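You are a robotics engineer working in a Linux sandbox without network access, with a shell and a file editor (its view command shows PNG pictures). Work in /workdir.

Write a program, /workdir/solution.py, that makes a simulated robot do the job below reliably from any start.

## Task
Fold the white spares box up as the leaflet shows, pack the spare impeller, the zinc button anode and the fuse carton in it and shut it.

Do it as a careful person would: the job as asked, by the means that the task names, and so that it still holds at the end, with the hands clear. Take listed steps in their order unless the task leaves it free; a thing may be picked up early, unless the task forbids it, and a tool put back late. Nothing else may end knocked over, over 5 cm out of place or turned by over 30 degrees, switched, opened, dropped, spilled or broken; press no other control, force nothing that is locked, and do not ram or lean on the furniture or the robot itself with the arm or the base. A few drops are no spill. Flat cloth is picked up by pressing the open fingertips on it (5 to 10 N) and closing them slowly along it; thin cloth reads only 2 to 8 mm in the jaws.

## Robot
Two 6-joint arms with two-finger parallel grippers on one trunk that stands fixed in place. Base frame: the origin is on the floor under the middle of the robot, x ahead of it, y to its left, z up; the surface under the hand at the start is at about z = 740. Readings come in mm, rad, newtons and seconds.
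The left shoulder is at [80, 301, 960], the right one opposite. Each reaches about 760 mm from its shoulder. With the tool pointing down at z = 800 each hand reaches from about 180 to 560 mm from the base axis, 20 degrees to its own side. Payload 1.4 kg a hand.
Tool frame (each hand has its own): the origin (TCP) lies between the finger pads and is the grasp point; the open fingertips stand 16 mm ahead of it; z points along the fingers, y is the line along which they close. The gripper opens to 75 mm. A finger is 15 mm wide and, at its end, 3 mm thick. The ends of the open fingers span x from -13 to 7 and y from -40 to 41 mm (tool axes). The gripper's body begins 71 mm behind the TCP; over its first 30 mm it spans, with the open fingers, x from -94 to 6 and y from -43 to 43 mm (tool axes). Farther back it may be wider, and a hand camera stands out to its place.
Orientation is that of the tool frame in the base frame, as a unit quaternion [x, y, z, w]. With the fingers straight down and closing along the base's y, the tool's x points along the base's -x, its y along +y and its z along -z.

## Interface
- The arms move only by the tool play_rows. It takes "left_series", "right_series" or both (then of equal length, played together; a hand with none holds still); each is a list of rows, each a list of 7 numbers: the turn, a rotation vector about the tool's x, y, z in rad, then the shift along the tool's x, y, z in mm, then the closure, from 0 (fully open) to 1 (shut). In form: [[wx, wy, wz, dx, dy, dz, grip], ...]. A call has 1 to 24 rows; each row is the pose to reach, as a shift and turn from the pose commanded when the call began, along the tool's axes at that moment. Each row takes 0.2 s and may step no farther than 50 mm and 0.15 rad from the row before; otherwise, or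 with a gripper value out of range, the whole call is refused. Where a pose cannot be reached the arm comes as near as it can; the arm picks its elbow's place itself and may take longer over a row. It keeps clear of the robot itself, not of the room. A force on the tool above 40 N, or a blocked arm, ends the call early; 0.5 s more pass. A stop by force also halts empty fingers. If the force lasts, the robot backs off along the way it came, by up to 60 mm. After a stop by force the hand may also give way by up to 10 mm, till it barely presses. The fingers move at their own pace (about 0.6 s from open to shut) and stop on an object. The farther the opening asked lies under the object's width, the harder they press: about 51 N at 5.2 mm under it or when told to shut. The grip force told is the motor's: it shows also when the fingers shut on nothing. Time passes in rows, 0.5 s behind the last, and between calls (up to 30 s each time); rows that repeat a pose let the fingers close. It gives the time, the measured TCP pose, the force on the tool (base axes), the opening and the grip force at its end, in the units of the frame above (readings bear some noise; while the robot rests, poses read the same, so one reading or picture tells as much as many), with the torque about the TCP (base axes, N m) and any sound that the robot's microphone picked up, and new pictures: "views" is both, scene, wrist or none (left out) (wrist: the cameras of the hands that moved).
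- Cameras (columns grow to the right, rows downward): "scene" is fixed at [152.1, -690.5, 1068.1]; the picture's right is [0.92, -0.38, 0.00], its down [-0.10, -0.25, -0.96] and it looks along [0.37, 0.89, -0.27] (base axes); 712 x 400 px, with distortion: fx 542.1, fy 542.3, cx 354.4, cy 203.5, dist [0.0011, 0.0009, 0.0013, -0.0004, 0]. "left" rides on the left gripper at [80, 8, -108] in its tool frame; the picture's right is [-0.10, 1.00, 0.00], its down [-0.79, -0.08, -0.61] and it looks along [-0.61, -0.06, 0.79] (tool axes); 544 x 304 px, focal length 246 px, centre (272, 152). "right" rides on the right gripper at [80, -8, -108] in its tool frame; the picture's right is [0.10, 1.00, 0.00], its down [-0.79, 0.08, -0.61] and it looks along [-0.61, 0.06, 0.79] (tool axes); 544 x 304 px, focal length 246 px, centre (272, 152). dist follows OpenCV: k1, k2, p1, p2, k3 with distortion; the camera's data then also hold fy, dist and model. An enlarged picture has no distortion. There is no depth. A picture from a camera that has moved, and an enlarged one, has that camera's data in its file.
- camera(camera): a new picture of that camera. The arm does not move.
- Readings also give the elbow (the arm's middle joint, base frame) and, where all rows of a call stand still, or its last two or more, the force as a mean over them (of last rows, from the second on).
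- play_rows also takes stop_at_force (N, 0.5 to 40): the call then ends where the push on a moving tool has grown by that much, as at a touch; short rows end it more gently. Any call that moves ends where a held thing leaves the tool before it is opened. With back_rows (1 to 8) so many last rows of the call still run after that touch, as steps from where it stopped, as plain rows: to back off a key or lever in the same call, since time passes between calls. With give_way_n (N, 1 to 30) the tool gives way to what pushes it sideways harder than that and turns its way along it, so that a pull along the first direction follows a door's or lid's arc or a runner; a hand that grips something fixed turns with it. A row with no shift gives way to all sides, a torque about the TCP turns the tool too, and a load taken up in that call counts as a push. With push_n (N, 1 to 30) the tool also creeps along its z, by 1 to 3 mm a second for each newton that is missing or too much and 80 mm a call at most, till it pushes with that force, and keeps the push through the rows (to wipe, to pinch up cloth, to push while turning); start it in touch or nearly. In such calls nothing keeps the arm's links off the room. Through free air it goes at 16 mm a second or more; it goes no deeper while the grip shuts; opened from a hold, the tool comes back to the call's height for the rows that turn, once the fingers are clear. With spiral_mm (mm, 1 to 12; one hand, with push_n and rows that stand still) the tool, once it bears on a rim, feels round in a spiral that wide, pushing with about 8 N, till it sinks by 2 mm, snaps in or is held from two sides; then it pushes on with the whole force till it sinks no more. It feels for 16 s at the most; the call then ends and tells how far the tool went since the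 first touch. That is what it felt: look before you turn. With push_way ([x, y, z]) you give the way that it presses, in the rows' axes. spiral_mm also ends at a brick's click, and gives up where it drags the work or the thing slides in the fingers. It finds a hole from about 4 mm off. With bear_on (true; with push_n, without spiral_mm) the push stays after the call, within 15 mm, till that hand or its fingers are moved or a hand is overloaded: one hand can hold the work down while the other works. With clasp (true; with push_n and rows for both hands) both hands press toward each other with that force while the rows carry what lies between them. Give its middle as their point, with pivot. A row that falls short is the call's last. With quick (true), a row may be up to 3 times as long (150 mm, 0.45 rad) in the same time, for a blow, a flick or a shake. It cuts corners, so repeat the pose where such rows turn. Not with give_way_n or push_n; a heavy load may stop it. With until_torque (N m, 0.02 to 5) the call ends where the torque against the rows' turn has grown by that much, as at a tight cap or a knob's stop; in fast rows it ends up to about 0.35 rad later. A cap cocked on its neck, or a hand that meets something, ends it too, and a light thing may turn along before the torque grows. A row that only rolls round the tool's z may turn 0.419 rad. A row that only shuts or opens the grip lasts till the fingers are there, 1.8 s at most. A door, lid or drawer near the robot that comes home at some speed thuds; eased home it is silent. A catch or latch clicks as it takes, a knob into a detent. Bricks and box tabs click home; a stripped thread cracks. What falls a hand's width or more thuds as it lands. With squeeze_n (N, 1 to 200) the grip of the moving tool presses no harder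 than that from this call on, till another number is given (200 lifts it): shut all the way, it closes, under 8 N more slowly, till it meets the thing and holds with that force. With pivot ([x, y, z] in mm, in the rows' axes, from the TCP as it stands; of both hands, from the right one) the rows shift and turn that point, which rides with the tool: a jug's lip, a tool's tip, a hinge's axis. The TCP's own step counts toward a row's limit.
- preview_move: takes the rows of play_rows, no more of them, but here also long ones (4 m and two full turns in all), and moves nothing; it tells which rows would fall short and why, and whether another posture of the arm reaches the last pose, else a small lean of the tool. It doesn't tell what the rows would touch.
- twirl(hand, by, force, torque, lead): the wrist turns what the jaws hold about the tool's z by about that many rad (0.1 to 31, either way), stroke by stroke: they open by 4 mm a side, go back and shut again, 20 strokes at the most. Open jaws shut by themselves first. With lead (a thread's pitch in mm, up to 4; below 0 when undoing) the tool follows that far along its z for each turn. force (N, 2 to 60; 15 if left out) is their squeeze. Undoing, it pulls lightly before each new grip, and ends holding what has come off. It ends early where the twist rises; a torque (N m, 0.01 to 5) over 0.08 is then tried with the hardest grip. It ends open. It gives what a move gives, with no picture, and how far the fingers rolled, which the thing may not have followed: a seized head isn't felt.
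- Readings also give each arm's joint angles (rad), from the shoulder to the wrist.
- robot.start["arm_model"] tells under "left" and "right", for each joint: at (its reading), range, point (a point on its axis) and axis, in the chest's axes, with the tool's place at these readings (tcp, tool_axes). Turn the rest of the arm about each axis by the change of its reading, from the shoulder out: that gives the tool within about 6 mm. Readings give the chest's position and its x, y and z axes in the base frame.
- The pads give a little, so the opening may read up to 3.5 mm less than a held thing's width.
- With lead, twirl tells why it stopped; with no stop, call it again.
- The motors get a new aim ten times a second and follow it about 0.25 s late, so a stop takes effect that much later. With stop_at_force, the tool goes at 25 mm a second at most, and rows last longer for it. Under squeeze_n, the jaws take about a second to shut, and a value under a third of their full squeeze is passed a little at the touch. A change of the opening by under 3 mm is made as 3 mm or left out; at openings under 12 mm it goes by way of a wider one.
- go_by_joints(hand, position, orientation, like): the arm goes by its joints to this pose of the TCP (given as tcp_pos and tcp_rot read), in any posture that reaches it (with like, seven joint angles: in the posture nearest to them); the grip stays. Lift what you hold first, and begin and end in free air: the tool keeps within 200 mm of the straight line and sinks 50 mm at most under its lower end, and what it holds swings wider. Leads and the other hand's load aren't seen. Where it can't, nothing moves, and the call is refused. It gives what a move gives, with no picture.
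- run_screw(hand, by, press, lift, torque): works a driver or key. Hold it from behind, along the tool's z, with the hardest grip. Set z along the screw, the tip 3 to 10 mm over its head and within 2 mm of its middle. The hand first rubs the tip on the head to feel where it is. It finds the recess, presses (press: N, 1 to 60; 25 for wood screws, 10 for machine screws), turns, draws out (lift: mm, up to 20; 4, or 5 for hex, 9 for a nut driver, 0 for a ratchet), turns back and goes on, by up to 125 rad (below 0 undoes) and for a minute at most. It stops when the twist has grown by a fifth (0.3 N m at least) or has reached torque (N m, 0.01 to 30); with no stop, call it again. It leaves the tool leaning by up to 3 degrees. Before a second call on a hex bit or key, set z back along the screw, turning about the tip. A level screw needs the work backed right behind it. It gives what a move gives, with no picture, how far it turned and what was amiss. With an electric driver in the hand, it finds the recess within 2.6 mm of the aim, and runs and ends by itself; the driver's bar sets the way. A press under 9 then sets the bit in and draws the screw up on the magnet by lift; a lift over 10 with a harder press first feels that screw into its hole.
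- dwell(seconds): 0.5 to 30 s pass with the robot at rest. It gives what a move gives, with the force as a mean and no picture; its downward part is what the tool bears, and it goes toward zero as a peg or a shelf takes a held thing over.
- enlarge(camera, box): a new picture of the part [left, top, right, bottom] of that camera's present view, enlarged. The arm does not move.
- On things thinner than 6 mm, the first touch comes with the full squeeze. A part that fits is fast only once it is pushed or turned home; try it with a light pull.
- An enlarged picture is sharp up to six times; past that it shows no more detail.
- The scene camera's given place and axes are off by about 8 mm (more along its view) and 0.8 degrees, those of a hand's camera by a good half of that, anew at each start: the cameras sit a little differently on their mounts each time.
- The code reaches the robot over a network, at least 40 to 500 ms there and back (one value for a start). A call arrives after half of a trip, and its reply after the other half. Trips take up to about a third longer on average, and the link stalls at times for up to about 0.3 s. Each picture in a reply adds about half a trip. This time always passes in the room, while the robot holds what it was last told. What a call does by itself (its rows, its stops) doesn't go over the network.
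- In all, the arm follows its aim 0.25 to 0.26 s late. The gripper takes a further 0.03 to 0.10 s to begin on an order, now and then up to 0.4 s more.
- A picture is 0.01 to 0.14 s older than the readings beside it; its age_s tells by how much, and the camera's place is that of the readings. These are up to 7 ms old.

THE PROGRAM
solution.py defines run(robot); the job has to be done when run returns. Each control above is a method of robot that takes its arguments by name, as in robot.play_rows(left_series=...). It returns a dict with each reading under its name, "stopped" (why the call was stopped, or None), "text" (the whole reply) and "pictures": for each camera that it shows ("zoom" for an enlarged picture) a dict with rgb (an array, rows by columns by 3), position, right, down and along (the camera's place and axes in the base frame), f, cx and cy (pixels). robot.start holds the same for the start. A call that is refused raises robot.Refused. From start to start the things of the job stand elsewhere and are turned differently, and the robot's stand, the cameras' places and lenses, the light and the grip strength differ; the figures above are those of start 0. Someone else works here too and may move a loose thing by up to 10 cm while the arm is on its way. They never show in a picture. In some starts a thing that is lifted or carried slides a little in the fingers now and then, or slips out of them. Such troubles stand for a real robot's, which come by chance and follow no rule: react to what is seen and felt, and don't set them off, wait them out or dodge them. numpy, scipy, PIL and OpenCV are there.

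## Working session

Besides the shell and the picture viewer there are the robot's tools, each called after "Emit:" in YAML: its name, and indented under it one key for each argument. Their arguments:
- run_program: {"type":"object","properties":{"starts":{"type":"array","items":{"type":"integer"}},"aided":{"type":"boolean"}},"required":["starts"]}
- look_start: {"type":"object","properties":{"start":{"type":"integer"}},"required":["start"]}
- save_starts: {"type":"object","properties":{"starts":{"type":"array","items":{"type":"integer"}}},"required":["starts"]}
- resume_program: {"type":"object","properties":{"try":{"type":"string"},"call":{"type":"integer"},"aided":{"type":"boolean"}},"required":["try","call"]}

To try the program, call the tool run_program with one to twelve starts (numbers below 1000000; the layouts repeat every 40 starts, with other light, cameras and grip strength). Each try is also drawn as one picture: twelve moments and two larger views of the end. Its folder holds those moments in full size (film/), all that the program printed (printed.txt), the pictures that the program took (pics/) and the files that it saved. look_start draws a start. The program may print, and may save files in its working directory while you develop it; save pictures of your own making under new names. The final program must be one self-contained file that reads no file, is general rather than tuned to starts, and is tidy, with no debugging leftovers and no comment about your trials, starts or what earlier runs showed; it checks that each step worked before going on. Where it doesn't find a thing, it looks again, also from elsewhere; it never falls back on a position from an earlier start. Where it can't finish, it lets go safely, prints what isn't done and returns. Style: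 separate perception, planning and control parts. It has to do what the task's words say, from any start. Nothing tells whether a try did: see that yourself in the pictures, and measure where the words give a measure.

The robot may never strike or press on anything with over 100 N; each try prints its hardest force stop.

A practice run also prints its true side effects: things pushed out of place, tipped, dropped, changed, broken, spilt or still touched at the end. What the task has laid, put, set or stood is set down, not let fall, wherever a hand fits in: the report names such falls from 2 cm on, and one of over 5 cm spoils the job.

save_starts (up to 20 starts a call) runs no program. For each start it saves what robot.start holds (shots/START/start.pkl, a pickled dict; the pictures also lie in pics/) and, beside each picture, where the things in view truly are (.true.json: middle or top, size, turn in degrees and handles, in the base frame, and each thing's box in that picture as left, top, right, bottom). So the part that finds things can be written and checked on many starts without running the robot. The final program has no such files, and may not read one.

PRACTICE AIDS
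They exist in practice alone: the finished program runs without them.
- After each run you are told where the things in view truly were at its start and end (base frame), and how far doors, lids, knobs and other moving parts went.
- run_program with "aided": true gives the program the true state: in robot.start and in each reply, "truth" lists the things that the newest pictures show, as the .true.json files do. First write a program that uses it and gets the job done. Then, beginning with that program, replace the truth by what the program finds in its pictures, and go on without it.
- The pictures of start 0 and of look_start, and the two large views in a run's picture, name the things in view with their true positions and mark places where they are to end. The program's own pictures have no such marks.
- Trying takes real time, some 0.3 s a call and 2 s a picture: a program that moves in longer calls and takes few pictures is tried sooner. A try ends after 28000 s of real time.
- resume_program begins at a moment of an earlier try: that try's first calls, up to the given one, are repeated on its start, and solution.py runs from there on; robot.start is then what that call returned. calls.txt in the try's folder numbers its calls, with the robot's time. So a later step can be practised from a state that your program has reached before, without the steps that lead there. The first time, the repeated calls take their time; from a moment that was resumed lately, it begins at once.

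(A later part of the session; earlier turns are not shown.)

```bash
cd /workdir && cat src/a_geometry.py src/b_arm.py src/c_box.py
```

```text
"""Fold the white spares box, pack the three spares in it and shut it."""
import copy
import itertools
import re

import cv2
import numpy as np
from scipy.optimize import least_squares
from scipy.spatial.distance import cdist
from scipy.spatial.transform import Rotation

# =============================================================================
# Geometry (mm and degrees; a pose is a 4 x 4 matrix)
# =============================================================================

HANDS = ("left", "right")
SIDE = {"left": 1, "right": -1}
TABLE = 740.0
X, Y, Z = np.eye(3)


class Trouble(Exception):
    """A step did not work and cannot be put right."""


class Hitch(Exception):
    """A try at a step went wrong; the step may be tried again."""


def opposite(hand):
    return HANDS[1 - HANDS.index(hand)]


def unit(v):
    v = np.asarray(v, float)
    return v / np.linalg.norm(v)


def cosd(a):
    return np.cos(np.radians(a))


def sind(a):
    return np.sin(np.radians(a))


def wrap(a):
    return (a + 180.0) % 360.0 - 180.0


def spin(rotvec):
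    return cv2.Rodrigues(np.asarray(rotvec, float))[0]


def spin_of(rot):
    return Rotation.from_matrix(rot).as_rotvec()


def turn(axis, angle):
    return spin(unit(axis) * np.radians(angle))


def pose(rot=None, at=(0, 0, 0)):
    T = np.eye(4)
    T[:3, :3] = np.eye(3) if rot is None else rot
    T[:3, 3] = at
    return T


def inverse(T):
    return pose(T[:3, :3].T, -T[:3, :3].T @ T[:3, 3])


def carry(T, points):
    return np.asarray(points, float) @ T[:3, :3].T + T[:3, 3]


def shifted(T, by):
    return pose(T[:3, :3], T[:3, 3] + by)


def about(point, rot):
    """The motion that turns by rot about the point."""
    point = np.asarray(point, float)
    return pose(rot, point - rot @ point)


def nudge(x):
    """The small motion given by a shift and a rotation vector."""
    return pose(spin(x[3:6]), x[:3])


def on_table(x, y, yaw):
    return pose(turn(Z, yaw), (x, y, TABLE))


def yaw_of(T):
    return float(np.degrees(np.arctan2(T[1, 0], T[0, 0])))


def blend(A, B, s):
    rot = A[:3, :3] @ spin(s * spin_of(A[:3, :3].T @ B[:3, :3]))
    return pose(rot, A[:3, 3] + s * (B[:3, 3] - A[:3, 3]))


def gap(A, B):
    """Distance and angle between two poses."""
    angle = np.linalg.norm(spin_of(A[:3, :3].T @ B[:3, :3]))
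    return float(np.linalg.norm(A[:3, 3] - B[:3, 3])), float(np.degrees(angle))


def axes(z, x):
    """The rotation with this z axis whose x axis is nearest to x."""
    z = unit(z)
    x = unit(np.asarray(x, float) - z * np.dot(x, z))
    return np.column_stack([x, np.cross(z, x), z])


DOWN = axes(-Z, -X)

# =============================================================================
# Model of an arm
# =============================================================================

# Joints as used here: azimuth, shoulder, elbow, wrist pitch, wrist yaw, roll.
JOINT_LOW = np.array([-2.58, -1.535, 0.035, -1.535, -1.535, -2.059])
JOINT_HIGH = np.array([2.58, 2.059, 3.054, 1.535, 1.535, 2.059])
UPPER_ARM, FOREARM, FOREARM_BEND = 264.0, 252.24, 0.2402
WRIST, HAND_LENGTH, HAND_OFFSET = 74.0, 166.3, 44.0
OPENING = 75.0
TIP = np.array([0.0, 0.0, 16.0])
STIFFNESS = np.array([80.0, 80.0, 80.0, 10.0, 10.0, 10.0]) * 1000.0  # N mm / rad


def arm_base(hand):
    return np.array([60.0, 300.0 * SIDE[hand], 960.0])


def joints_read(hand, reply):
    q, s = reply[hand + "_joint angles"], SIDE[hand]
    return np.array([-s * q[0], q[1], q[3], q[4], s * (q[5] - np.pi / 2), -s * q[6]])


def arm_chain(hand, q):
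    """Shoulder, elbow, wrist pitch and wrist yaw points, and the tool's pose."""
    out = np.array([np.cos(q[0]), np.sin(q[0]), 0.0])
    left = np.array([-out[1], out[0], 0.0])
    fore, pitch = q[1] + q[2] - FOREARM_BEND, q[1] + q[2] + q[3] - np.pi / 2
    shoulder = arm_base(hand) + 20.0 * out
    elbow = shoulder + UPPER_ARM * (np.sin(q[1]) * out + np.cos(q[1]) * Z)
    wrist = elbow + FOREARM * (np.sin(fore) * out + np.cos(fore) * Z)
    ahead = np.cos(pitch) * out - np.sin(pitch) * Z
    under = -np.sin(pitch) * out - np.cos(pitch) * Z
    z = np.cos(q[4]) * ahead + np.sin(q[4]) * left
    beside = np.sin(q[4]) * ahead - np.cos(q[4]) * left
    x = np.cos(q[5]) * under - np.sin(q[5]) * beside
    y = -np.sin(q[5]) * under - np.cos(q[5]) * beside
    knuckle = wrist + WRIST * ahead
    tool = pose(np.column_stack([x, y, z]), knuckle + HAND_LENGTH * z + HAND_OFFSET * x)
    return np.array([shoulder, elbow, wrist, knuckle]), tool


def forward(hand, q):
    return arm_chain(hand, q)[1]


def tip_jacobian(hand, q):
    """How far the fingertip moves for each joint's turn (mm / rad)."""
    tip = carry(forward(hand, q), TIP)
    return np.column_stack([(carry(forward(hand, q + 1e-5 * e), TIP) - tip) / 1e-5 for e in np.eye(6)])


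def solve_arm(hand, T):
    """Joint angles for a tool pose, and the room left to the nearest limit (rad)."""
    x, z = T[:3, 0], T[:3, 2]
    w = T[:3, 3] - HAND_LENGTH * z - HAND_OFFSET * x - arm_base(hand)
    azimuth = np.arctan2(w[1], w[0])
    out = np.array([np.cos(azimuth), np.sin(azimuth), 0.0])
    left = np.array([-out[1], out[0], 0.0])
    yaw = np.arcsin(np.clip(z @ left, -1, 1))
    pitch = np.arctan2(-z[2], z @ out)
    r, h = np.hypot(w[0], w[1]) - 20.0 - WRIST * np.cos(pitch), w[2] + WRIST * np.sin(pitch)
    span = np.hypot(r, h)
    bend = np.arccos(np.clip((span**2 - UPPER_ARM**2 - FOREARM**2) / (2 * UPPER_ARM * FOREARM), -1, 1))
    shoulder = np.arctan2(r, h) - np.arctan2(FOREARM * np.sin(bend), UPPER_ARM + FOREARM * np.cos(bend))
    elbow = bend + FOREARM_BEND
    under = -np.sin(pitch) * out - np.cos(pitch) * Z
    beside = np.sin(yaw) * (np.cos(pitch) * out - np.sin(pitch) * Z) - np.cos(yaw) * left
    q = np.array([azimuth, shoulder, elbow, pitch - shoulder - elbow + np.pi / 2, yaw, np.arctan2(-x @ beside, x @ under)])
    room = min((q - JOINT_LOW).min(), (JOINT_HIGH - q).min(), (UPPER_ARM + FOREARM - span) / 100.0)
    return q, float(room)


class ArmModel:
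    """Where the tool and its camera truly are, given what the motors read."""

    # Joint zeros, base shift and turn, camera shift and turn, sag of three joints.
    SPREAD = np.r_[np.radians([0.3, 0.5, 0.5, 2.5, 2.5, 2.5]), 8, 4, 2.5, np.radians([0.4, 0.4, 0.5]),
                   [5.0] * 3, np.radians([0.4] * 3), np.radians([0.5] * 3)]

    def __init__(self, hand, start):
        self.hand = hand
        self.usual = np.zeros(len(self.SPREAD))
        self.usual[[1, 2, 9, 10, 18, 19, 20]] = np.radians([0.15, 0.35, 0.45 * SIDE[hand], -0.45, 0.3, 0.15, 0.95])
        self.x = self.usual.copy()
        self.mount = inverse(forward(hand, joints_read(hand, start))) @ Picture(start["pictures"][hand], hand).pose

    def offsets(self, q, x):
        fore = np.sin(q[1] + q[2] - FOREARM_BEND)
        hand = np.sin(q[1] + q[2] + q[3]) * np.cos(q[4])
        return x[:6] + np.r_[0, x[18:21] * [np.sin(q[1]) + 0.7 * fore + 0.3 * hand - 1.3, fore + 0.4 * hand - 1, hand], 0, 0]

    def base(self, x):
        foot = arm_base(self.hand)
        return shifted(about(foot, spin(x[9:12])), x[6:9])

    def tool(self, q, x=None):
        x = self.x if x is None else x
        return self.base(x) @ forward(self.hand, q + self.offsets(q, x))

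    def camera_mount(self, x=None):
        x = self.x if x is None else x
        return pose(spin(x[15:18]) @ self.mount[:3, :3], self.mount[:3, 3] + x[12:15])

    def joints_for(self, T):
        """The motor readings at which the tool truly has this pose, and their room."""
        q, room = solve_arm(self.hand, inverse(self.base(self.x)) @ T)
        span_room = room if room < min((q - JOINT_LOW).min(), (JOINT_HIGH - q).min()) else np.inf
        q = q - self.offsets(q, self.x)
        return q, float(min((q - JOINT_LOW).min(), (JOINT_HIGH - q).min(), span_room))


class Calibration:
    """Fits both arms' models, and the places where the flat blank has lain, to sightings of the blank."""

    def __init__(self, models):
        self.models, self.fingertips = models, {}
        self.sightings = {hand: [] for hand in HANDS}
        self.guesses, self.shifts = [], []

    def new_place(self, guess):
        self.guesses.append(np.array([*guess[:2, 3], yaw_of(guess)]))
        self.shifts.append(np.zeros(3))

    def place(self, index=-1, shifts=None):
        shifts = self.shifts if shifts is None else shifts
        return on_table(*(self.guesses[index] + shifts[index] * (14, 14, 1.2)))

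    def add(self, hand, q, camera, information):
        """Take in a camera's pose in the frame of the blank at its latest place."""
        noise = np.linalg.inv(information) + np.diag(np.r_[[0.5] * 3, np.radians([0.15] * 3)] ** 2)
        self.sightings[hand].append((q, camera, np.linalg.cholesky(np.linalg.inv(noise)).T, len(self.guesses) - 1))

    def misfit(self, hand, u, shifts):
        model = self.models[hand]
        x = model.usual + u * model.SPREAD
        mount, out = model.camera_mount(x), [u]
        places = [self.place(i, shifts) for i in range(len(shifts))]
        for q, camera, root, index in self.sightings[hand]:
            D = inverse(places[index] @ camera) @ model.tool(q, x) @ mount
            out.append(root @ np.r_[D[:3, 3], cv2.Rodrigues(D[:3, :3])[0].ravel()])
        if self.fingertips.get(hand):
            lens, pixels = self.fingertips[hand]
            out.append((lens.project(SEEN_TIPS, mount)[0] - pixels).ravel() / 0.4)
        return np.concatenate(out)

    def solve(self, rounds=3):
        """Refit everything; returns the remaining misfit in units of its noise."""
        n = len(ArmModel.SPREAD)
        u = np.concatenate([(m.x - m.usual) / m.SPREAD for m in map(self.models.get, HANDS)] + self.shifts)
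        for _ in range(rounds):
            shared = np.arange(2 * n, len(u))
            H, g, left = np.zeros((len(u), len(u))), np.zeros(len(u)), []
            H[shared, shared], g[shared] = 1.0, u[shared]
            for k, hand in enumerate(HANDS):
                own = np.r_[k * n + np.arange(n), shared]
                r, *moved = (self.misfit(hand, w[:n], w[n:].reshape(-1, 3))
                             for w in u[own] + np.vstack([np.zeros(len(own)), 1e-4 * np.eye(len(own))]))
                J, weight = (np.array(moved) - r).T / 1e-4, 1 / np.sqrt(1 + (r / 2.5) ** 2)
                H[np.ix_(own, own)] += J.T @ (J * weight[:, None])
                g[own] += J.T @ (weight * r)
                left += list(r[n:])
            u = u - np.linalg.solve(H, g)
        for k, model in enumerate(map(self.models.get, HANDS)):
            model.x = model.usual + u[k * n:(k + 1) * n] * model.SPREAD
        self.shifts = list(u[2 * n:].reshape(-1, 3))
        return float(np.sqrt(np.mean(np.square(left))))


# =============================================================================
# Model of the box
# =============================================================================

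# The box frame has its origin on the table under the middle of the floor; y points to the lid.
CARD = 3.0
HALF_X, HALF_Y, WALL = 96.5, 76.5, 53.0
EAR_HINGE, EAR = 73.2, 59.5
WING_HINGE, WING = 92.1, 44.6
LID, FLAP, WALL_TOP, INNER = 143.1, 44.0, 6.7, 51.7


def symmetric(half):
    return half + [(-x, y) for x, y in half[::-1]]


def mirrored(outline, sx, sy=1):
    outline = [(sx * x, sy * y) for x, y in outline]
    return outline if sx * sy > 0 else outline[::-1]


def make_panels():
    """name: (parent, point of the crease, its axis, outline anticlockwise), all in the flat blank."""
    panels = {
        "floor": (None, None, None, symmetric([(96.5, -76.5), (96.5, 76.5)])),
        "front": ("floor", (0, -76.5), -X, symmetric([(97.8, -129.5), (97.8, -84), (96.5, -76.5)])),
        "top": ("front", (0, -129.5), -X, symmetric([(93.2, -136.2), (93.5, -129.5)])),
        "inner": ("top", (0, -136.2), -X, symmetric([(36, -188), (37.5, -191), (68.5, -191), (70, -188),
                                                    (90.5, -188), (93.2, -136.2)])),
        "back": ("floor", (0, 76.5), X, symmetric([(96.5, 76.5), (96.5, 129.6)])),
        "lid": ("back", (0, 129.6), X, symmetric([(92.3, 129.6), (92.3, 272.7)])),
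        "flap": ("lid", (0, 272.7), X, symmetric([(87.2, 272.7), (75.2, 316.7)])),
    }
    side = [(96.5, -73.2), (149.3, -73.2), (149.3, 73.2), (96.5, 73.2)]
    ear = [(100, 73.2), (147.5, 73.2), (147.5, 113.2), (137.5, 133), (100, 133)]
    wing = [(92.1, 136), (99, 137.3), (110, 144), (119, 153), (128, 167), (136.7, 185), (136.7, 248), (92.1, 265.6)]
    for s, sign in ((1, "+"), (-1, "-")):
        panels["side" + sign] = ("floor", (s * HALF_X, 0), -s * Y, mirrored(side, s))
        panels["front ear" + sign] = ("side" + sign, (0, -EAR_HINGE), -X, mirrored(ear, s, -1))
        panels["back ear" + sign] = ("side" + sign, (0, EAR_HINGE), X, mirrored(ear, s))
        panels["wing" + sign] = ("lid", (s * WING_HINGE, 0), -s * Y, mirrored(wing, s))
    return panels


PANELS = make_panels()


def panel_poses(place, angles):
    """For each panel, the motion that takes it from the flat blank to where it is."""
    poses = {"floor": place}
    for name, (parent, point, axis, _) in PANELS.items():
        if parent:
            poses[name] = poses[parent] @ about((*point, CARD / 2), turn(axis, angles.get(name, 0.0)))
    return poses


def inside(outline, points, margin=0.0):
    """Which of the points lie in the outline, grown by the margin (its convex hull)."""
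    hull = cv2.convexHull(np.array(outline, np.float32))[:, 0].astype(float)
    along = np.roll(hull, -1, 0) - hull
    normal = np.column_stack([along[:, 1], -along[:, 0]]) / np.linalg.norm(along, axis=1)[:, None]
    return (points[..., :2] @ normal.T - (hull * normal).sum(1)).max(-1) < margin


def edge_samples(outline, step):
    """Points along an outline, and the outward normals there."""
    points, normals = [], []
    for a, b in zip(np.array(outline, float), np.roll(np.array(outline, float), -1, 0)):
        length = np.linalg.norm(b - a)
        if length > 10:
            d = (b - a) / length
            for t in np.linspace(3, length - 3, max(2, int((length - 6) / step) + 1)):
                points.append([*(a + t * d), 0])
                normals.append([d[1], -d[0], 0])
    return np.array(points), np.array(normals)


def on_blank(points, margin=0.0):
    return np.any([inside(panel[3], points, margin) for panel in PANELS.values()], 0)


def make_blank_rim():
    points, normals = map(np.vstack, zip(*(edge_samples(panel[3], 4.0) for panel in PANELS.values())))
    free = ~on_blank(points + 4.5 * normals) & ~on_blank(points + 8 * normals)
    return points[free] + CARD * Z, normals[free]


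BLANK_RIM = make_blank_rim()
```

```bash
cd /workdir && cat src/d_see.py src/d_seeb.py
```

```text
# =============================================================================
# Perception
# =============================================================================

SEEN_TIPS = np.array([[6.0, -39.2, 15.0], [6.0, 39.2, 15.0]])


class Picture:
    """A picture and the pose of its camera (x right, y down, z along the view)."""

    def __init__(self, data, camera):
        self.camera, self.rgb = camera, np.ascontiguousarray(data["rgb"][..., :3])
        rot = Rotation.from_matrix(np.column_stack([data["right"], data["down"], data["along"]]))
        self.pose = pose(rot.as_matrix(), data["position"])
        self.focal = np.array([data["f"], data.get("fy", data["f"])], float)
        self.centre = np.array([data["cx"], data["cy"]], float)
        self.dist = np.array(data.get("dist", np.zeros(5)), float)
        self.size = np.array(self.rgb.shape[1::-1])
        self.joints, self.hidden = None, np.zeros(self.rgb.shape[:2], np.uint8)

    def project(self, points, camera=None):
        """Pixels and depths of points."""
        camera = self.pose if camera is None else camera
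        d = (np.asarray(points, float) - camera[:3, 3]) @ camera[:3, :3]
        u = d[..., :2] / np.maximum(d[..., 2:], 1.0)
        if self.dist.any():
            k1, k2, p1, p2 = self.dist[:4]
            x, y = u[..., 0], u[..., 1]
            r = np.minimum(x * x + y * y, 2.0)
            k = 1 + k1 * r + k2 * r * r
            u = np.stack([x * k + 2 * p1 * x * y + p2 * (r + 2 * x * x),
                          y * k + p1 * (r + 2 * y * y) + 2 * p2 * x * y], -1)
        return u * self.focal + self.centre, d[..., 2]

    def shows(self, points, border=3):
        u, depth = self.project(points)
        return (depth > 20) & (u > border).all(-1) & (u < self.size - 1 - border).all(-1)

    def outline(self, points):
        """The outline in the picture of the convex body with these points, as far as it is before the camera."""
        u, depth = self.project(points)
        u = np.clip(u[depth > 15], -3000, 3000)
        return cv2.convexHull(u.astype(np.int32)) if len(u) > 2 else None

    def covered(self, hulls, grow):
        """The pixels in and near these bodies."""
        mask = np.zeros_like(self.hidden)
        for outline in map(self.outline, hulls):
            if outline is not None:
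                cv2.fillConvexPoly(mask, outline, 1)
        return cv2.dilate(mask, np.ones((2 * grow + 1,) * 2, np.uint8))

    def clear(self, points):
        """Which of the points are in the picture and not behind the robot."""
        return self.shows(points) & (sample(self.hidden, self.project(points)[0]) == 0)

    def on_level(self, pixels, z):
        """The points at height z that these pixels show."""
        u = (np.asarray(pixels, float) - self.centre) / self.focal
        rays = np.concatenate([u, np.ones_like(u[..., :1])], -1) @ self.pose[:3, :3].T
        return self.pose[:3, 3] + rays * (z - self.pose[2, 3]) / rays[..., 2:]


def sample(image, pixels):
    pixels = np.asarray(pixels, np.float32)
    flat = pixels.reshape(-1, pixels.shape[-2], 2)
    out = cv2.remap(image, flat[..., 0], flat[..., 1], cv2.INTER_LINEAR, borderMode=cv2.BORDER_REPLICATE)
    return out.reshape(pixels.shape[:-1] + image.shape[2:])


def brownness(rgb):
    g = cv2.GaussianBlur(rgb, (0, 0), 1).astype(np.float32)
    return (g[..., 0] - g[..., 2]) / (g.sum(-1) + 30)


def whiteness(rgb):
    g = rgb.astype(np.float32)
    return 1.5 * g[..., 2] - 0.5 * g[..., 0]


def image_normals(picture, points, tangents, outward, camera=None):
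    u = picture.project(points, camera)[0]
    t = picture.project(points + tangents, camera)[0] - u
    n = np.column_stack([t[:, 1], -t[:, 0]]) / (np.linalg.norm(t, axis=1)[:, None] + 1e-9)
    return u, n * np.sign(((picture.project(points + outward, camera)[0] - u) * n).sum(1))[:, None]


def peak(profiles, steps):
    """Place and height of each profile's highest point."""
    k = profiles[:, 1:-1].argmax(1) + 1
    a, b, c = (profiles[np.arange(len(k)), k + i] for i in (-1, 0, 1))
    return steps[k] + (steps[1] - steps[0]) * np.clip(0.5 * (a - c) / np.minimum(a - 2 * b + c, -1e-3), -1, 1), b


def locate_camera(picture, place, reach=25):
    """Fit the camera's pose to the rim of the flat blank: (pose, information, points that fit) or None."""
    points, normals = carry(place, BLANK_RIM[0]), BLANK_RIM[1] @ place[:3, :3].T
    white, brown = whiteness(picture.rgb), brownness(picture.rgb)
    prior = np.diag(0.3 / np.array([25.0] * 3 + [0.1] * 3) ** 2)
    camera = picture.pose
    for radius in [r for r in (40, 25, 14, 8, 4, 3, 2) if r <= reach]:
        u, n = image_normals(picture, points, np.cross(normals, Z), normals, camera)
        steps = np.arange(-radius - 2, radius + 2.01, 0.5)
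        levels = sample(white, u[:, None] + steps[:, None] * n[:, None])
        offset, drop = peak(levels[:, :-4] - levels[:, 4:], steps[2:-2])
        edge = u + offset[:, None] * n
        good = ((drop > 25) & (sample(brown, edge + 5 * n) > 0.06) & (picture.project(points, camera)[1] > 30)
                & (edge > 3).all(1) & (edge < picture.size - 4).all(1))
        if good.sum() < 30:
            return None
        for _ in range(4):
            def misfit(x):
                return ((picture.project(points[good], camera @ nudge(x))[0] - edge[good]) * n[good]).sum(1)
            r = misfit(np.zeros(6))
            J = np.column_stack([(misfit(1e-4 * e) - r) / 1e-4 for e in np.eye(6)])
            weight = 1 / (1 + (r / max(0.4, radius / 6)) ** 2)
            D = inverse(picture.pose) @ camera
            H = J.T @ (J * weight[:, None]) + prior
            camera = camera @ nudge(-np.linalg.solve(H, J.T @ (weight * r) + prior @ np.r_[D[:3, 3], spin_of(D[:3, :3])]))
    fitting = int((np.abs(r) < 1).sum())
    return (camera, H, fitting) if fitting >= max(60, 0.8 * len(r)) else None


def blank_guesses(picture, count=4):
    """Likely places of the flat blank, best first, from the picture's colours on the table."""
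    cell, low = 6.0, np.array([-150.0, -900.0])
    grid = np.stack(np.meshgrid(np.arange(220), np.arange(300), indexing="ij"), -1) * cell + low
    points = np.concatenate([grid, np.full(grid.shape[:2] + (1,), TABLE + CARD)], -1)
    u = picture.project(points)[0]
    brown, level = sample(brownness(picture.rgb), u), sample(picture.rgb.min(-1), u)
    seen = picture.shows(points)
    bench = seen & (brown > 0.08)
    white = seen & (brown < 0.05) & (level > (1.25 * np.median(level[bench]) if bench.any() else 90))
    offsets = np.stack(np.meshgrid(*[np.arange(-58, 59)] * 2, indexing="ij"), -1) * cell
    body = on_blank(offsets).astype(np.float32)
    ring = on_blank(offsets, 22).astype(np.float32) - body
    on_body = white - 3.0 * bench.astype(np.float32)
    on_ring = 2.5 * bench - 2.5 * white.astype(np.float32)
    found = []
    for yaw in range(0, 360, 5):
        M = cv2.getRotationMatrix2D((58, 58), yaw, 1)
        score = sum(cv2.filter2D(image.astype(np.float32), -1, cv2.warpAffine(kernel, M, (117, 117)),
                                 borderType=cv2.BORDER_CONSTANT) for image, kernel in ((on_body, body), (on_ring, ring)))
        i = np.unravel_index(score.argmax(), score.shape)
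        found.append((float(score[i]), *grid[i], yaw))
    guesses = []
    for _, x, y, yaw in sorted(found, reverse=True):
        if all(abs(wrap(yaw - yaw_of(g))) > 12 for g in guesses):
            guesses.append(on_table(x, y, yaw))
    return guesses[:count]


def find_blank(picture, guesses=None):
    """The blank's place and the camera's corrected pose, or None."""
    best = None
    for guess in blank_guesses(picture) if guesses is None else guesses:
        fit = locate_camera(picture, guess, 14)
        if fit and (best is None or fit[2] > best[1][2]):
            best = guess, fit
    if best is None:
        return None
    guess, (camera, _, _) = best

    def moved(x):
        return shifted(about(guess[:3, 3], spin([0, 0, x[2]])), [x[0], x[1], 0])

    def misfit(x):
        D = inverse(picture.pose) @ moved(x) @ camera
        return np.r_[D[:3, 3] / 8.0, spin_of(D[:3, :3]) / 0.009]

    M = moved(least_squares(misfit, np.zeros(3)).x)
    return (M @ guess, M @ camera) if gap(M @ camera, picture.pose)[1] < 10 else None


def sight_blank(picture, place, reach):
    """The camera's pose in the blank's frame, and the information on it; or None."""
    fit = locate_camera(picture, place, reach)
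    if fit is None and reach > 20:
        found = find_blank(picture)
        if found and abs(wrap(yaw_of(found[0]) - yaw_of(place))) < 20:
            nearer = copy.copy(picture)
            place, nearer.pose = found
            fit = locate_camera(nearer, place, 8)
    return fit and (inverse(place) @ fit[0], fit[1])


def find_fingertips(pictures, mount):
    """The pixels of the two open fingertips, which stay dark while the background changes."""
    brightest = np.max([p.rgb.max(-1) for p in pictures], 0).astype(np.float32)
    tips = []
    for u in pictures[0].project(SEEN_TIPS, mount)[0]:
        corner = u.astype(int) - (26, 24)
        patch = cv2.resize(brightest[corner[1]:corner[1] + 52, corner[0]:corner[0] + 52], None, fx=4, fy=4,
                           interpolation=cv2.INTER_CUBIC)
        dark = patch < 0.5 * (np.percentile(patch, 3) + np.percentile(patch, 80))
        labels = cv2.connectedComponents(dark.astype(np.uint8))[1]
        if not labels[-1].any():
            return None
        rows, columns = np.nonzero(labels == np.bincount(labels[-1])[1:].argmax() + 1)
        if rows.min() == 0:
            return None
        end = rows < rows.min() + 10
        tips.append(corner + (np.array([columns[end].mean(), rows[end].mean()]) + 0.5) / 4 - 0.5)
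    return pictures[0], np.array(tips)



def log_colour(rgb):
    """For each pixel: red against green, green against blue, and brightness, all as logarithms."""
    g = np.log(cv2.GaussianBlur(rgb, (0, 0), 0.9).astype(np.float32) + 4)
    return np.dstack([g[..., 0] - g[..., 1], g[..., 1] - g[..., 2], g.mean(-1)])


class Palette:
    """How one camera renders the white card and the table, learnt from pictures of the flat blank."""

    def __init__(self, pictures, place):
        rim, outward = BLANK_RIM
        around = rim + 22 * outward - CARD * Z

        def colour(points):
            points = carry(place, points)
            return np.median(np.vstack([sample(log_colour(p.rgb), p.project(points)[0])[p.shows(points)] for p in pictures]), 0)

        self.white, self.table = colour(rim - 15 * outward), colour(around[~on_blank(around, 12)])

    def classes(self, rgb):
        """Which pixels look like the table, neutral, dark, mid grey and yellow."""
        colour = log_colour(rgb)
        red, yellow = np.moveaxis((colour - self.white)[..., :2], -1, 0)
        warm = (red + yellow) / (self.table - self.white)[:2].sum()
        hue = cv2.GaussianBlur(yellow - red - warm * ((self.table - self.white) @ (-1, 1, 0)), (0, 0), 1.5)
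        level = colour[..., 2] - self.table[2]
        neutral = (np.abs(warm) < 0.45) & (np.abs(hue) < 0.2)
        return {"table": (warm > 0.55) & (warm < 1.6) & (np.abs(hue) < 0.06) & (level > -1.0), "bare": np.abs(hue) < 0.035,
                "neutral": neutral, "dark": level < -0.75, "grey": neutral & (level > -0.75),
                "yellow": (yellow > 0.45) & (hue > 0.3)}


class Bench:
    """A plan of the table, from the votes of many pictures."""

    CELL, LOW, SHAPE = 5.0, np.array([-50.0, -900.0]), (220, 360)

    def __init__(self):
        self.grid = np.stack(np.meshgrid(*map(np.arange, self.SHAPE), indexing="ij"), -1) * self.CELL + self.LOW
        self.points = np.concatenate([self.grid, np.full(self.SHAPE + (1,), TABLE)], -1)
        self.votes = {name: np.zeros(self.SHAPE, np.float32) for name in ("all", "table", "neutral")}

    def add(self, picture, classes, blank):
        rays = self.points - picture.pose[:3, 3]
        steep = -rays[..., 2] / np.linalg.norm(rays, axis=-1)
        weight = picture.clear(self.points) * (steep > 0.2) * steep
        card = on_blank(carry(inverse(blank), self.points), 8)
        pixels = picture.project(self.points)[0]
        self.votes["all"] += weight * ~card
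        for name, image in (("table", classes["table"] & classes["bare"]), ("neutral", classes["neutral"])):
            self.votes[name] += weight * ~card * sample(image.astype(np.float32), pixels)

    def share(self, name):
        return self.votes[name] / (self.votes["all"] + 0.2)

    def leaflet(self):
        """The middle of the leaflet's foot, with x pointing to its back."""
        half = LEAFLET_SIZE[0] / 2
        x, y = np.meshgrid(*[np.arange(-50, 51) * self.CELL] * 2, indexing="ij")
        body = ((x > 0) & (x < 90) & (np.abs(y) < half)).astype(np.float32)
        around = ((x > -35) & (x < 25) & (np.abs(y) < half + 35)) * (1 - body)
        table, neutral = self.share("table"), self.share("neutral")
        found = []
        for yaw in range(-80, 81, 2):
            M = cv2.getRotationMatrix2D((50, 50), yaw, 1)
            score = sum(cv2.filter2D(image, -1, cv2.warpAffine(kernel.astype(np.float32), M, (101, 101)), borderType=cv2.BORDER_CONSTANT)
                        for image, kernel in ((neutral - 3 * table, body), (2 * table - neutral, around)))
            score[np.hypot(*np.moveaxis(self.grid, -1, 0)) < 380] = -np.inf
            i = np.unravel_index(score.argmax(), score.shape)
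            found.append((float(score[i]) / body.sum(), *self.grid[i], yaw))
        score, x, y, yaw = max(found)
        return on_table(x, y, yaw) if score > 0.5 else None

    def outline(self, blank):
        """The table as a rectangle: its turn, and its limits (near, right, left) along the turned axes."""
        seen = self.votes["all"] / (self.votes["all"] + 0.2)
        evidence = self.share("table") + self.share("neutral") - 0.6 * seen
        away = np.linalg.norm(self.grid - blank[:2, 3], axis=-1)

        def limit(along, within, start):
            bins = np.clip((along[within] - start) / self.CELL + 1, 0, 200).astype(int)
            sums = np.cumsum(np.bincount(bins, evidence[within], 201))
            return sums.max(), start + self.CELL * sums.argmax()

        found = []
        for yaw in range(-60, 61, 2):
            x, y = np.moveaxis(self.grid @ turn(Z, yaw)[:2, :2], -1, 0)
            x0, y0 = blank[:2, 3] @ turn(Z, yaw)[:2, :2]
            score, near = limit(-x, away < 480, 60 - x0)
            within = (x > 20 - near) & (x < 400 - near)
            found.append((score - 3 * abs(yaw), yaw, -near, -limit(-y, within, 250 - y0)[1], limit(y, within, 250 + y0)[1]))
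        self.evidence = evidence
        return max(found)[1:]


LEAFLET_SIZE, LEAFLET_LEAN = (420.0, 297.0), 30.0


def drum(foot, top, height):
    return np.array([(r * cosd(a), r * sind(a), z) for r, z in ((foot, 0), (top, height)) for a in range(0, 360, 15)])


# name: (its hull standing on the origin, colour that marks it)
SPARES = {"carton": (np.array(list(itertools.product((-37.5, 37.5), (-22.5, 22.5), (0, 20)))), "yellow"),
          "impeller": (drum(24, 24, 22), "dark"),
          "anode": (drum(23, 19, 20) + 2 * Z, "grey")}


def box_hulls(place, angles):
    return [carry(P, [(*corner, z) for corner in PANELS[name][3] for z in (0, CARD)])
            for name, P in panel_poses(place, angles).items()]


def spot_spares(picture, classes, masked):
    """Where the spares seem to lie in a picture: {name: (score, place)}; masked pixels tell nothing."""
    cell, low = 4.0, np.array([60.0, -850.0])
    grid = np.stack(np.meshgrid(np.arange(200), np.arange(425), indexing="ij"), -1) * cell + low
    points = np.concatenate([grid, np.full(grid.shape[:2] + (1,), TABLE + 12)], -1)
    rays = points - picture.pose[:3, 3]
    pixels = picture.project(points)[0]
    seen = picture.shows(points) & (sample(masked, pixels) == 0) & (-rays[..., 2] > 0.3 * np.linalg.norm(rays, axis=-1))
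    radius = np.hypot(*np.meshgrid(*[np.arange(-18, 19) * cell] * 2))

    def mean(image, inner, outer):
        kernel = ((radius >= inner) & (radius <= outer)).astype(np.float32)
        return cv2.filter2D((image * seen).astype(np.float32), -1, kernel / kernel.sum(), borderType=cv2.BORDER_CONSTANT)

    plan = {name: sample(image.astype(np.float32), pixels) for name, image in classes.items()}
    other, found = 1 - plan["table"], {}
    for name, (_, colour) in SPARES.items():
        if name == "carton":
            score = np.minimum(2.5 * mean(plan[colour], 0, 30), mean(other, 0, 22)) - 2.5 * mean(other, 56, 70)
        else:
            score = mean(plan[colour], 0, 19) - 2.5 * mean(other, 42, 56)
        score -= 1.5 * np.maximum(0, 0.6 - mean(plan["table"], 44, 66))
        i = np.unravel_index(score.argmax(), score.shape)
        if score[i] > 0.45:
            found[name] = float(score[i]), on_table(*grid[i], 0)
    return found


def fit_spare(picture, classes, masked, name, place):
    """Fit a spare's hull to its blot on the table: (the part of the hull that the blot fills, place)."""
    hull, zoom = SPARES[name][0], 2
    corners = picture.project(carry(place, drum(52 if name == "carton" else 36, 52 if name == "carton" else 36, 22)))[0]
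    low, high = np.clip([corners.min(0), corners.max(0) + 1], 0, picture.size).astype(int)
    window = np.s_[low[1]:high[1], low[0]:high[0]]
    blot = ~classes["table"][window] & (masked[window] == 0) & (picture.covered([carry(place, 1.4 * drum(38, 38, 16))], 0)[window] > 0)
    blot = cv2.GaussianBlur(cv2.resize(blot.astype(np.float32), None, fx=zoom, fy=zoom), (0, 0), 0.08 * (high - low).mean())

    def filled(x):
        pixels = (picture.project(carry(on_table(*x), hull))[0] - low + 0.5) * zoom - 0.5
        outline = cv2.convexHull(np.round(8 * pixels).astype(np.int32))
        shape = cv2.fillConvexPoly(np.zeros(blot.shape, np.uint8), outline, 255, cv2.LINE_AA, 3) / 255.0
        return float((blot * shape).sum() / max(shape.sum(), cv2.contourArea(outline) / 64))

    x = max((np.array([*place[:2, 3], yaw]) for yaw in (range(0, 180, 12) if name == "carton" else [0])), key=filled)
    moves = np.vstack([np.zeros(3)] + [s * e for e in np.diag([1, 1, 1.5])[:3 if name == "carton" else 2] for s in (1, -1)])
    for step in (4, 4, 2, 2, 2, 1, 1, 1, 1, 0.5, 0.5, 0.5):
        x = max(x + step * moves, key=filled)
    return filled(x), on_table(*x)
```

```bash
cd /workdir && cat src/e_plan.py src/f_control.py
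```

```text
# =============================================================================
# Planning
# =============================================================================

BEAM = (np.array([-100.0, -440.0, 795.0]), np.array([165.0, 440.0, 860.0]))

PARK = {hand: np.array([SIDE[hand] * 0.9, 0.0, 1.6, 1.4, 0.0, 0.0]) for hand in HANDS}


def box_surface(low, high, step):
    ticks = [np.linspace(a, b, max(2, int(np.ceil((b - a) / step)) + 1)) for a, b in zip(low, high)]
    points = np.stack(np.meshgrid(*ticks, indexing="ij"), -1).reshape(-1, 3)
    return points[((points == low) | (points == high)).any(1)]


def make_finger():
    points = []
    for z in (16, 12, 8, 3, -3, -10, -17, -24, -32, -40, -48, -58):
        far = np.interp(-z, [-16, 0, 21, 32, 41, 47], [-6, -19, -40, -56, -75, -95])
        thick = np.interp(-z, [-16, 10, 50], [3, 6, 22.5])
        points += [(x, y, z) for x in np.linspace(far, 6.5, int((6.5 - far) / 9) + 2) for y in (0, thick)]
    return np.array(points)


FINGER = make_finger()
PALM_PARTS = [box_surface((-95, -44, -100), (7, 44, -60), 14), box_surface((-76, -32, -190), (-12, 32, -100), 22),
              box_surface((66, -21, -129), (94, 21, -101), 14), box_surface((-12, -8, -135), (66, 8, -115), 16)]
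PALM = np.vstack(PALM_PARTS)


def hand_points(width):
    """Points on the fingers and on the rest of the hand, in the tool's axes."""
    finger = FINGER + (0, width / 2, 0)
    return np.vstack([finger, finger * (1, -1, 1)]), PALM


def box_distance(points, low, high):
    d = np.maximum(low - points, points - high)
    return np.linalg.norm(np.maximum(d, 0), axis=-1) + np.minimum(d.max(-1), 0)


def hull_planes(outline):
    hull = cv2.convexHull(np.array(outline, np.float32))[:, 0].astype(float)
    along = np.roll(hull, -1, 0) - hull
    normal = np.column_stack([along[:, 1], -along[:, 0]]) / np.linalg.norm(along, axis=1)[:, None]
    return normal, (hull * normal).sum(1)


PANEL_PLANES = {name: hull_planes(panel[3]) for name, panel in PANELS.items()}


def panel_distance(name, place, points):
    p = (points - place[:3, 3]) @ place[:3, :3]
    normal, offset = PANEL_PLANES[name]
    beside, over = (p[:, :2] @ normal.T - offset).max(1), np.abs(p[:, 2] - CARD / 2) - CARD / 2
    return np.hypot(np.maximum(beside, 0), np.maximum(over, 0)) + np.minimum(np.maximum(beside, over), 0)


def arm_balls(hand, T):
    """Centres and radii of balls that fill the arm behind the hand."""
    _, elbow, wrist, knuckle = arm_chain(hand, solve_arm(hand, T)[0])[0]
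    centres = np.vstack([np.linspace(elbow, wrist, 7), np.linspace(wrist, knuckle, 3)])
    return centres, np.r_[[42.0] * 7, 48, 55, 55]


def robot_hulls(hands, camera):
    """Point sets whose hulls cover what a camera can see of the robot."""
    ball = box_surface((-1, -1, -1), (1, 1, 1), 1)
    ball /= np.linalg.norm(ball, axis=1)[:, None]
    hulls = [box_surface(*BEAM, 40)]
    for hand, (T, width) in hands.items():
        finger = FINGER + (0, width / 2, 0)
        parts = [part * (1, side, 1) for side in (1, -1) for part in (finger[finger[:, 2] >= -10], finger[finger[:, 2] <= -10])]
        parts.append(box_surface((-95, -width / 2 - 27, -80), (4, width / 2 + 27, -52), 14))
        hulls += [carry(T, part) for part in parts + PALM_PARTS[:1 if hand == camera else 4]]
        if hand != camera:
            joints = [arm_base(hand) - 100 * Z, *arm_chain(hand, solve_arm(hand, T)[0])[0]]
            hulls += [np.vstack([a + 55 * ball, b + 55 * ball]) for a, b in zip(joints, joints[1:])]
    return hulls


def hands_apart(poses, widths):
    """The least distance between the two arms."""
    clouds = []
    for hand in HANDS:
        points = carry(poses[hand], np.vstack(hand_points(widths[hand]))[::3])
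        centres, radii = arm_balls(hand, poses[hand])
        clouds.append((np.vstack([points, centres]), np.r_[np.zeros(len(points)), radii]))
    (a, ra), (b, rb) = clouds
    return float((cdist(a, b) - ra[:, None] - rb).min())


MARGIN = {"beam": 24.0, "table": 10.0, "leaflet": 18.0, "things": 12.0, "arm": 22.0, "joints": 1.0}


def leaflet_distance(stand, points):
    """Distance from the wedge that the leaflet and its prop fill."""
    x, y, z = carry(inverse(stand), points).T
    width, length = LEAFLET_SIZE
    return np.max([z * sind(LEAFLET_LEAN) - x * cosd(LEAFLET_LEAN), np.abs(y) - width / 2 - 10,
                   z - length * cosd(LEAFLET_LEAN)], 0)


def placed(rot, tool_point, at):
    return pose(rot, at - rot @ np.asarray(tool_point, float))


def backed(T, by):
    return shifted(T, -by * T[:3, 2])


def ends(sign):
    return "+" if sign > 0 else "-"


class Layout:
    """Where the box and the things around it are, and the poses that follow from that."""

    def __init__(self, place):
        self.angles, self.leaflet, self.things = {}, None, []
        self.set_place(place)

    def set_place(self, place):
        """u points away from the robot across the box, v from the lid to the front wall."""
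        self.place, self.far = place, int(np.sign(place[0, 0]))
        self.u, self.v = self.far * place[:3, 0], -place[:3, 1]
        self.front_hand, self.lid_hand = HANDS if self.v[1] > 0 else HANDS[::-1]

    def spot(self, u, v, z):
        return self.place[:3, 3] + u * self.u + v * self.v + z * Z

    def tilt(self, camera, lean_u=0.0, lean_v=0.0):
        """A tool pointing down with its camera to that side, its top then leant along u and v."""
        return turn(np.cross(Z, self.v), lean_v) @ turn(np.cross(Z, self.u), lean_u) @ axes(-Z, camera)

    def panel(self, name, **changes):
        return panel_poses(self.place, {**self.angles, **changes})[name]

    def clearances(self, hand, T, width, panels, other=None):
        """How far an arm keeps from each obstacle, beyond the margin that it needs."""
        points = carry(T, np.vstack(hand_points(width)))
        centres, radii = arm_balls(hand, T)
        points, radii = np.vstack([points, centres]), np.r_[np.zeros(len(points)), radii]
        found = {"beam": box_distance(points, *BEAM), "table": points[:, 2] - TABLE}
        if self.leaflet is not None:
            found["leaflet"] = leaflet_distance(self.leaflet, points)
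        if self.things:
            found["things"] = np.min([np.maximum(np.linalg.norm(points[:, :2] - centre[:2], axis=1) - radius,
                                                 points[:, 2] - TABLE - height) for centre, radius, height in self.things], 0)
        found.update({name: panel_distance(name, P, points) for name, P in panels.items()})
        out = {name: float((d - radii).min()) - MARGIN.get(name, 10.0) for name, d in found.items()}
        if other is not None:
            out["arm"] = hands_apart({hand: T, opposite(hand): other[0]}, {hand: width, opposite(hand): other[1]}) - MARGIN["arm"]
        return out

    def route(self, model, start, goal, width, other):
        """Joint angles to pass through from start to goal, as clear of everything as the two ends allow."""
        panels = panel_poses(self.place, self.angles)
        tools = [model.tool(q) for q in (start, goal)]
        at_ends = [self.clearances(model.hand, T, width, panels, other) for T in tools]
        known = {}

        def leg(a, b):
            key = a.tobytes() + b.tobytes()
            if key not in known:
                worst = 0.0
                for q in np.linspace(a, b, 3 + int(np.abs(b - a).max() / 0.07))[1:]:
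                    T = model.tool(q)
                    away = [0.15 * gap(T, end)[0] for end in tools]
                    for name, c in self.clearances(model.hand, T, width, panels, other).items():
                        worst = min(worst, c - min(0.0, *(e[name] + d - 2 for e, d in zip(at_ends, away))))
                known[key] = worst
            return known[key]

        def stops(T):
            poses = [backed(T, 50), shifted(T, 60 * Z), shifted(backed(T, 40), 60 * Z), shifted(T, 120 * Z)]
            return [[]] + [[q] for q, room in map(model.joints_for, poses) if room > 0]

        def cost(way):
            return sum(np.abs(b - a).max() + 0.2 for a, b in zip(way, way[1:]))

        chance = np.random.default_rng(0)
        middles = [np.clip((start + goal) / 2 + chance.normal([0, -0.25, -0.1, 0, 0, 0], 0.3), JOINT_LOW + 0.05, JOINT_HIGH - 0.05)
                   for _ in range(12)]
        ways = [[start, *a, *m, *b, goal] for a in stops(tools[0]) for b in stops(tools[1])
                for m in [[]] + [[q] for q in middles + [PARK[model.hand]]]]
        best, best_score = None, -np.inf
        for way in sorted(ways, key=cost):
            score = 0.0
            for a, b in zip(way, way[1:]):
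                score = min(score, leg(a, b)) if score > best_score else score
            if score > best_score:
                best, best_score = way, score
            if best_score >= 0:
                break
        return best[1:], best_score

    def blank_views(self, model, seed):
        """Joint angles, varied in every joint, from which the hand's camera looks at the flat blank."""
        chance, other = np.random.default_rng(seed), opposite(model.hand)
        parked = forward(other, PARK[other]), OPENING
        for _ in range(6000):
            at = carry(self.place, chance.uniform((-90, -170, 70), (70, 270, 160)))
            azimuth = np.degrees(np.arctan2(*(at - arm_base(model.hand))[1::-1]))
            pitch, lean, roll = chance.uniform((-50, -35, -100), (20, 35, 100))
            T = pose(turn(Z, azimuth) @ turn(Y, pitch) @ turn(X, lean) @ turn(Z, roll) @ DOWN, at)
            camera = T @ model.mount
            if camera[2, 2] > -0.6 or camera[2, 3] < TABLE + 150:
                continue
            x, y, _ = carry(inverse(self.place), camera[:3, 3] + camera[:3, 2] * (TABLE - camera[2, 3]) / camera[2, 2])
            q, room = model.joints_for(T)
            if abs(x) < 90 and -110 < y < 240 and room > 0.12:
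                if min(self.clearances(model.hand, T, OPENING, {}, parked).values()) > 35:
                    yield q

    def viewpoint(self, model, target, distance, other, turned=0.0):
        """Joint angles from which the hand's camera looks steeply down on the target, or None."""
        home = np.degrees(np.arctan2(*(arm_base(model.hand) - target)[1::-1]))
        panels = panel_poses(self.place, self.angles)
        options = itertools.product((-25, -10, 5, 20), (0, 30, -30, 60, -60), (0, 15, -15))
        for pitch, azimuth, lean in sorted(options, key=lambda o: o[0] + 0.4 * abs(o[1]) + abs(o[2])):
            rot = turn(Z, home + turned + azimuth) @ turn(Y, pitch) @ turn(X, lean) @ axes(-Z, X)
            T = placed(rot, carry(model.mount, distance * Z), target)
            q, room = model.joints_for(T)
            if room > 0.05 and min(self.clearances(model.hand, T, OPENING, panels, other).values()) > 8:
                return q
        return None
# =============================================================================
# Control
# =============================================================================

SHUT, OPEN = 1.0, 0.0
NO_PUSH = np.zeros(3)
DRAG = np.radians([0.2, 0.45, 0.35, 0.3, 0.3, 0.3])  # how far friction leaves each joint behind


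def closure(width):
    return float(np.clip(1 - width / OPENING, 0, 1))


class Aim:
    """What a hand is to do: its true pose, the force its tip exerts, and its closure."""

    def __init__(self, T, push=NO_PUSH, grip=None):
        self.T, self.push, self.grip = T, np.asarray(push, float), grip


class Arms:
    """Moves the hands to true poses, and keeps track of what the motors were told."""

    def __init__(self, robot):
        self.robot, self.reply = robot, robot.start
        self.model = {h: ArmModel(h, robot.start) for h in HANDS}
        self.told = {h: self.joints(h) for h in HANDS}
        self.wanted = {h: self.joints(h) for h in HANDS}
        self.push = {h: NO_PUSH for h in HANDS}
        self.grip = {h: closure(self.width(h)) for h in HANDS}
        self.trim = {h: np.zeros(6) for h in HANDS}
        self.lead = {h: np.zeros(6) for h in HANDS}
        self.scene_pose = None
        self.clicks = 0

    def joints(self, hand):
        return joints_read(hand, self.reply)

    def width(self, hand):
        return self.reply[hand + "_grip_width"]

    def at(self, hand):
        """The true pose of the tool."""
        return self.model[hand].tool(self.joints(hand))

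    def goal(self, hand):
        """The true pose that the tool is to have."""
        return self.model[hand].tool(self.wanted[hand])

    def felt(self, hand):
        """The force that the fingertip exerts, from how far the soft joints have given way."""
        give = self.told[hand] - self.trim[hand] - self.joints(hand)
        spring = tip_jacobian(hand, self.joints(hand)).T / STIFFNESS[:, None]
        return np.linalg.lstsq(spring / DRAG[:, None], give / DRAG, rcond=None)[0]

    def orders(self, hand, rows):
        """Rows of [joints, push, closure, motor angles, lead], allowing for the joints' give and friction."""
        lead, before = self.lead[hand], self.wanted[hand]
        out = [(before, self.push[hand], self.grip[hand], self.told[hand], lead)]
        for q, push, grip in rows:
            lead, before = np.clip(lead + 4 * (q - before), -DRAG, DRAG), q
            give = tip_jacobian(hand, q).T @ push / STIFFNESS if push.any() else 0.0
            out.append((q, push, grip, np.clip(q + self.trim[hand] + lead + give, JOINT_LOW + 0.004, JOINT_HIGH - 0.004), lead))
        return out

    def in_steps(self, series):
        """The orders for the hands, with rows put in wherever a step would be too long."""
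        length = max(map(len, series.values()))
        orders = {h: self.orders(h, rows + rows[-1:] * (length - len(rows))) for h, rows in series.items()}
        out = {h: [] for h in orders}
        for i in range(length):
            for count in range(1, 200):
                parts = {h: [[a + (b - a) * k / count for a, b in zip(*rows[i:i + 2])] for k in range(count + 1)]
                         for h, rows in orders.items()}
                poses = [[forward(h, row[3]) for row in part] for h, part in parts.items()]
                if all(d < 40 and a < 7 for way in poses for d, a in map(gap, way, way[1:])):
                    break
            for hand, part in parts.items():
                out[hand] += [(*row[:2], orders[hand][i + 1][2], *row[3:]) for row in part[1:]]
        return out

    def send(self, orders, options):
        arguments = {}
        for hand, rows in orders.items():
            back = inverse(forward(hand, self.told[hand]))
            steps = [(back @ forward(hand, row[3]), row[2]) for row in rows]
            arguments[hand + "_series"] = [[*map(float, spin_of(D[:3, :3])), *map(float, D[:3, 3]), float(grip)] for D, grip in steps]
        self.reply = self.robot.play_rows(**arguments, **options)
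        self.clicks += sum(line.count("click") for line in self.reply["text"].split("\n") if line.startswith("heard"))
        for hand, rows in orders.items():
            self.wanted[hand], self.push[hand], self.grip[hand], self.told[hand], self.lead[hand] = rows[-1]

    def take_up(self, hand):
        """Go on from where the hand has truly got to."""
        self.told[hand] = self.wanted[hand] = self.joints(hand)
        self.push[hand], self.lead[hand] = NO_PUSH, np.zeros(6)

    def play(self, series, **options):
        """Play {hand: [(joints, push, closure)]}."""
        orders = self.in_steps(series)
        length = len(next(iter(orders.values())))
        size = -(-length // -(-length // 24))
        self.send({h: rows[:size] for h, rows in orders.items()}, options)
        stopped, done = self.reply["stopped"], size
        left = {h: [row[:3] for row in rows] for h, rows in orders.items()}
        if stopped:
            row = re.search(r"row (\d+)", stopped)
            done = int(row.group(1)) if row else size
            for hand in HANDS:
                left.setdefault(hand, [(self.wanted[hand], self.push[hand], self.grip[hand])] * length)
                self.take_up(hand)
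            if "left the tool" not in stopped:
                raise Hitch(stopped)
            if done >= length:
                left, done = {h: rows[-1:] for h, rows in left.items()}, 0
        for hand in orders:
            if re.search(rf"{hand} hand out of reach[^(]*\b{size}\b", self.reply["text"]) and not stopped:
                self.told[hand] = self.joints(hand) + self.told[hand] - self.wanted[hand]
                self.wanted[hand] = self.joints(hand)
        if done < length:
            self.play({h: rows[done:] for h, rows in left.items()}, **options)

    def line(self, hand, aims, step):
        """Rows along straight lines through the aims (plain poses mean no push)."""
        here, push, grip, rows = self.goal(hand), self.push[hand], self.grip[hand], []
        for aim in aims:
            aim = aim if isinstance(aim, Aim) else Aim(aim)
            grip = grip if aim.grip is None else aim.grip
            distance, angle = gap(here, aim.T)
            change = np.linalg.norm(aim.push - push)
            count = int(max(1, np.ceil(distance / step + change / 3), np.ceil(angle / min(6.0, 2 + step / 2) + change / 3)))
            for s in np.arange(1, count + 1) / count:
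                rows.append((self.model[hand].joints_for(blend(here, aim.T, s))[0], push + s * (aim.push - push), grip))
            here, push = aim.T, aim.push
        return rows

    def move(self, ways, step=30.0, **options):
        self.play({h: self.line(h, w, step) for h, w in ways.items()}, **options)

    def swing(self, hand, route, grip, still=3):
        """Go through a list of joint angles, straight in the joints, and come to rest."""
        self.play({hand: [(q, NO_PUSH, grip) for q in route + route[-1:] * still]})

    def wait(self, seconds):
        self.reply = self.robot.dwell(seconds=seconds)

    def settle(self, *hands, within=1.0, tries=3):
        """Trim the orders until the tools in free air truly are where they should be."""
        for _ in range(tries):
            off = [h for h in hands if gap(self.at(h), self.goal(h))[0] > within]
            if not off:
                return
            for hand in off:
                self.trim[hand] = np.clip(self.trim[hand] + 0.9 * (self.wanted[hand] - self.joints(hand)), -0.03, 0.03)
            self.play({h: [(self.wanted[h], self.push[h], self.grip[h])] * 2 for h in off})

    def picture(self, camera):
        """A new picture, with the robot itself masked."""
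        picture = Picture(self.robot.camera(camera=camera)["pictures"][camera], camera)
        if camera != "scene":
            picture.joints = solve_arm(camera, picture.pose @ inverse(self.model[camera].mount))[0]
        self.situate(picture)
        picture.hidden = picture.covered(robot_hulls({h: (self.at(h), self.width(h)) for h in HANDS}, camera), 4)
        return picture

    def situate(self, picture):
        """Give a picture the true pose of its camera, as well as that is known now."""
        if picture.camera == "scene":
            picture.pose = picture.pose if self.scene_pose is None else self.scene_pose
        else:
            model = self.model[picture.camera]
            picture.pose = model.tool(picture.joints) @ model.camera_mount()
```

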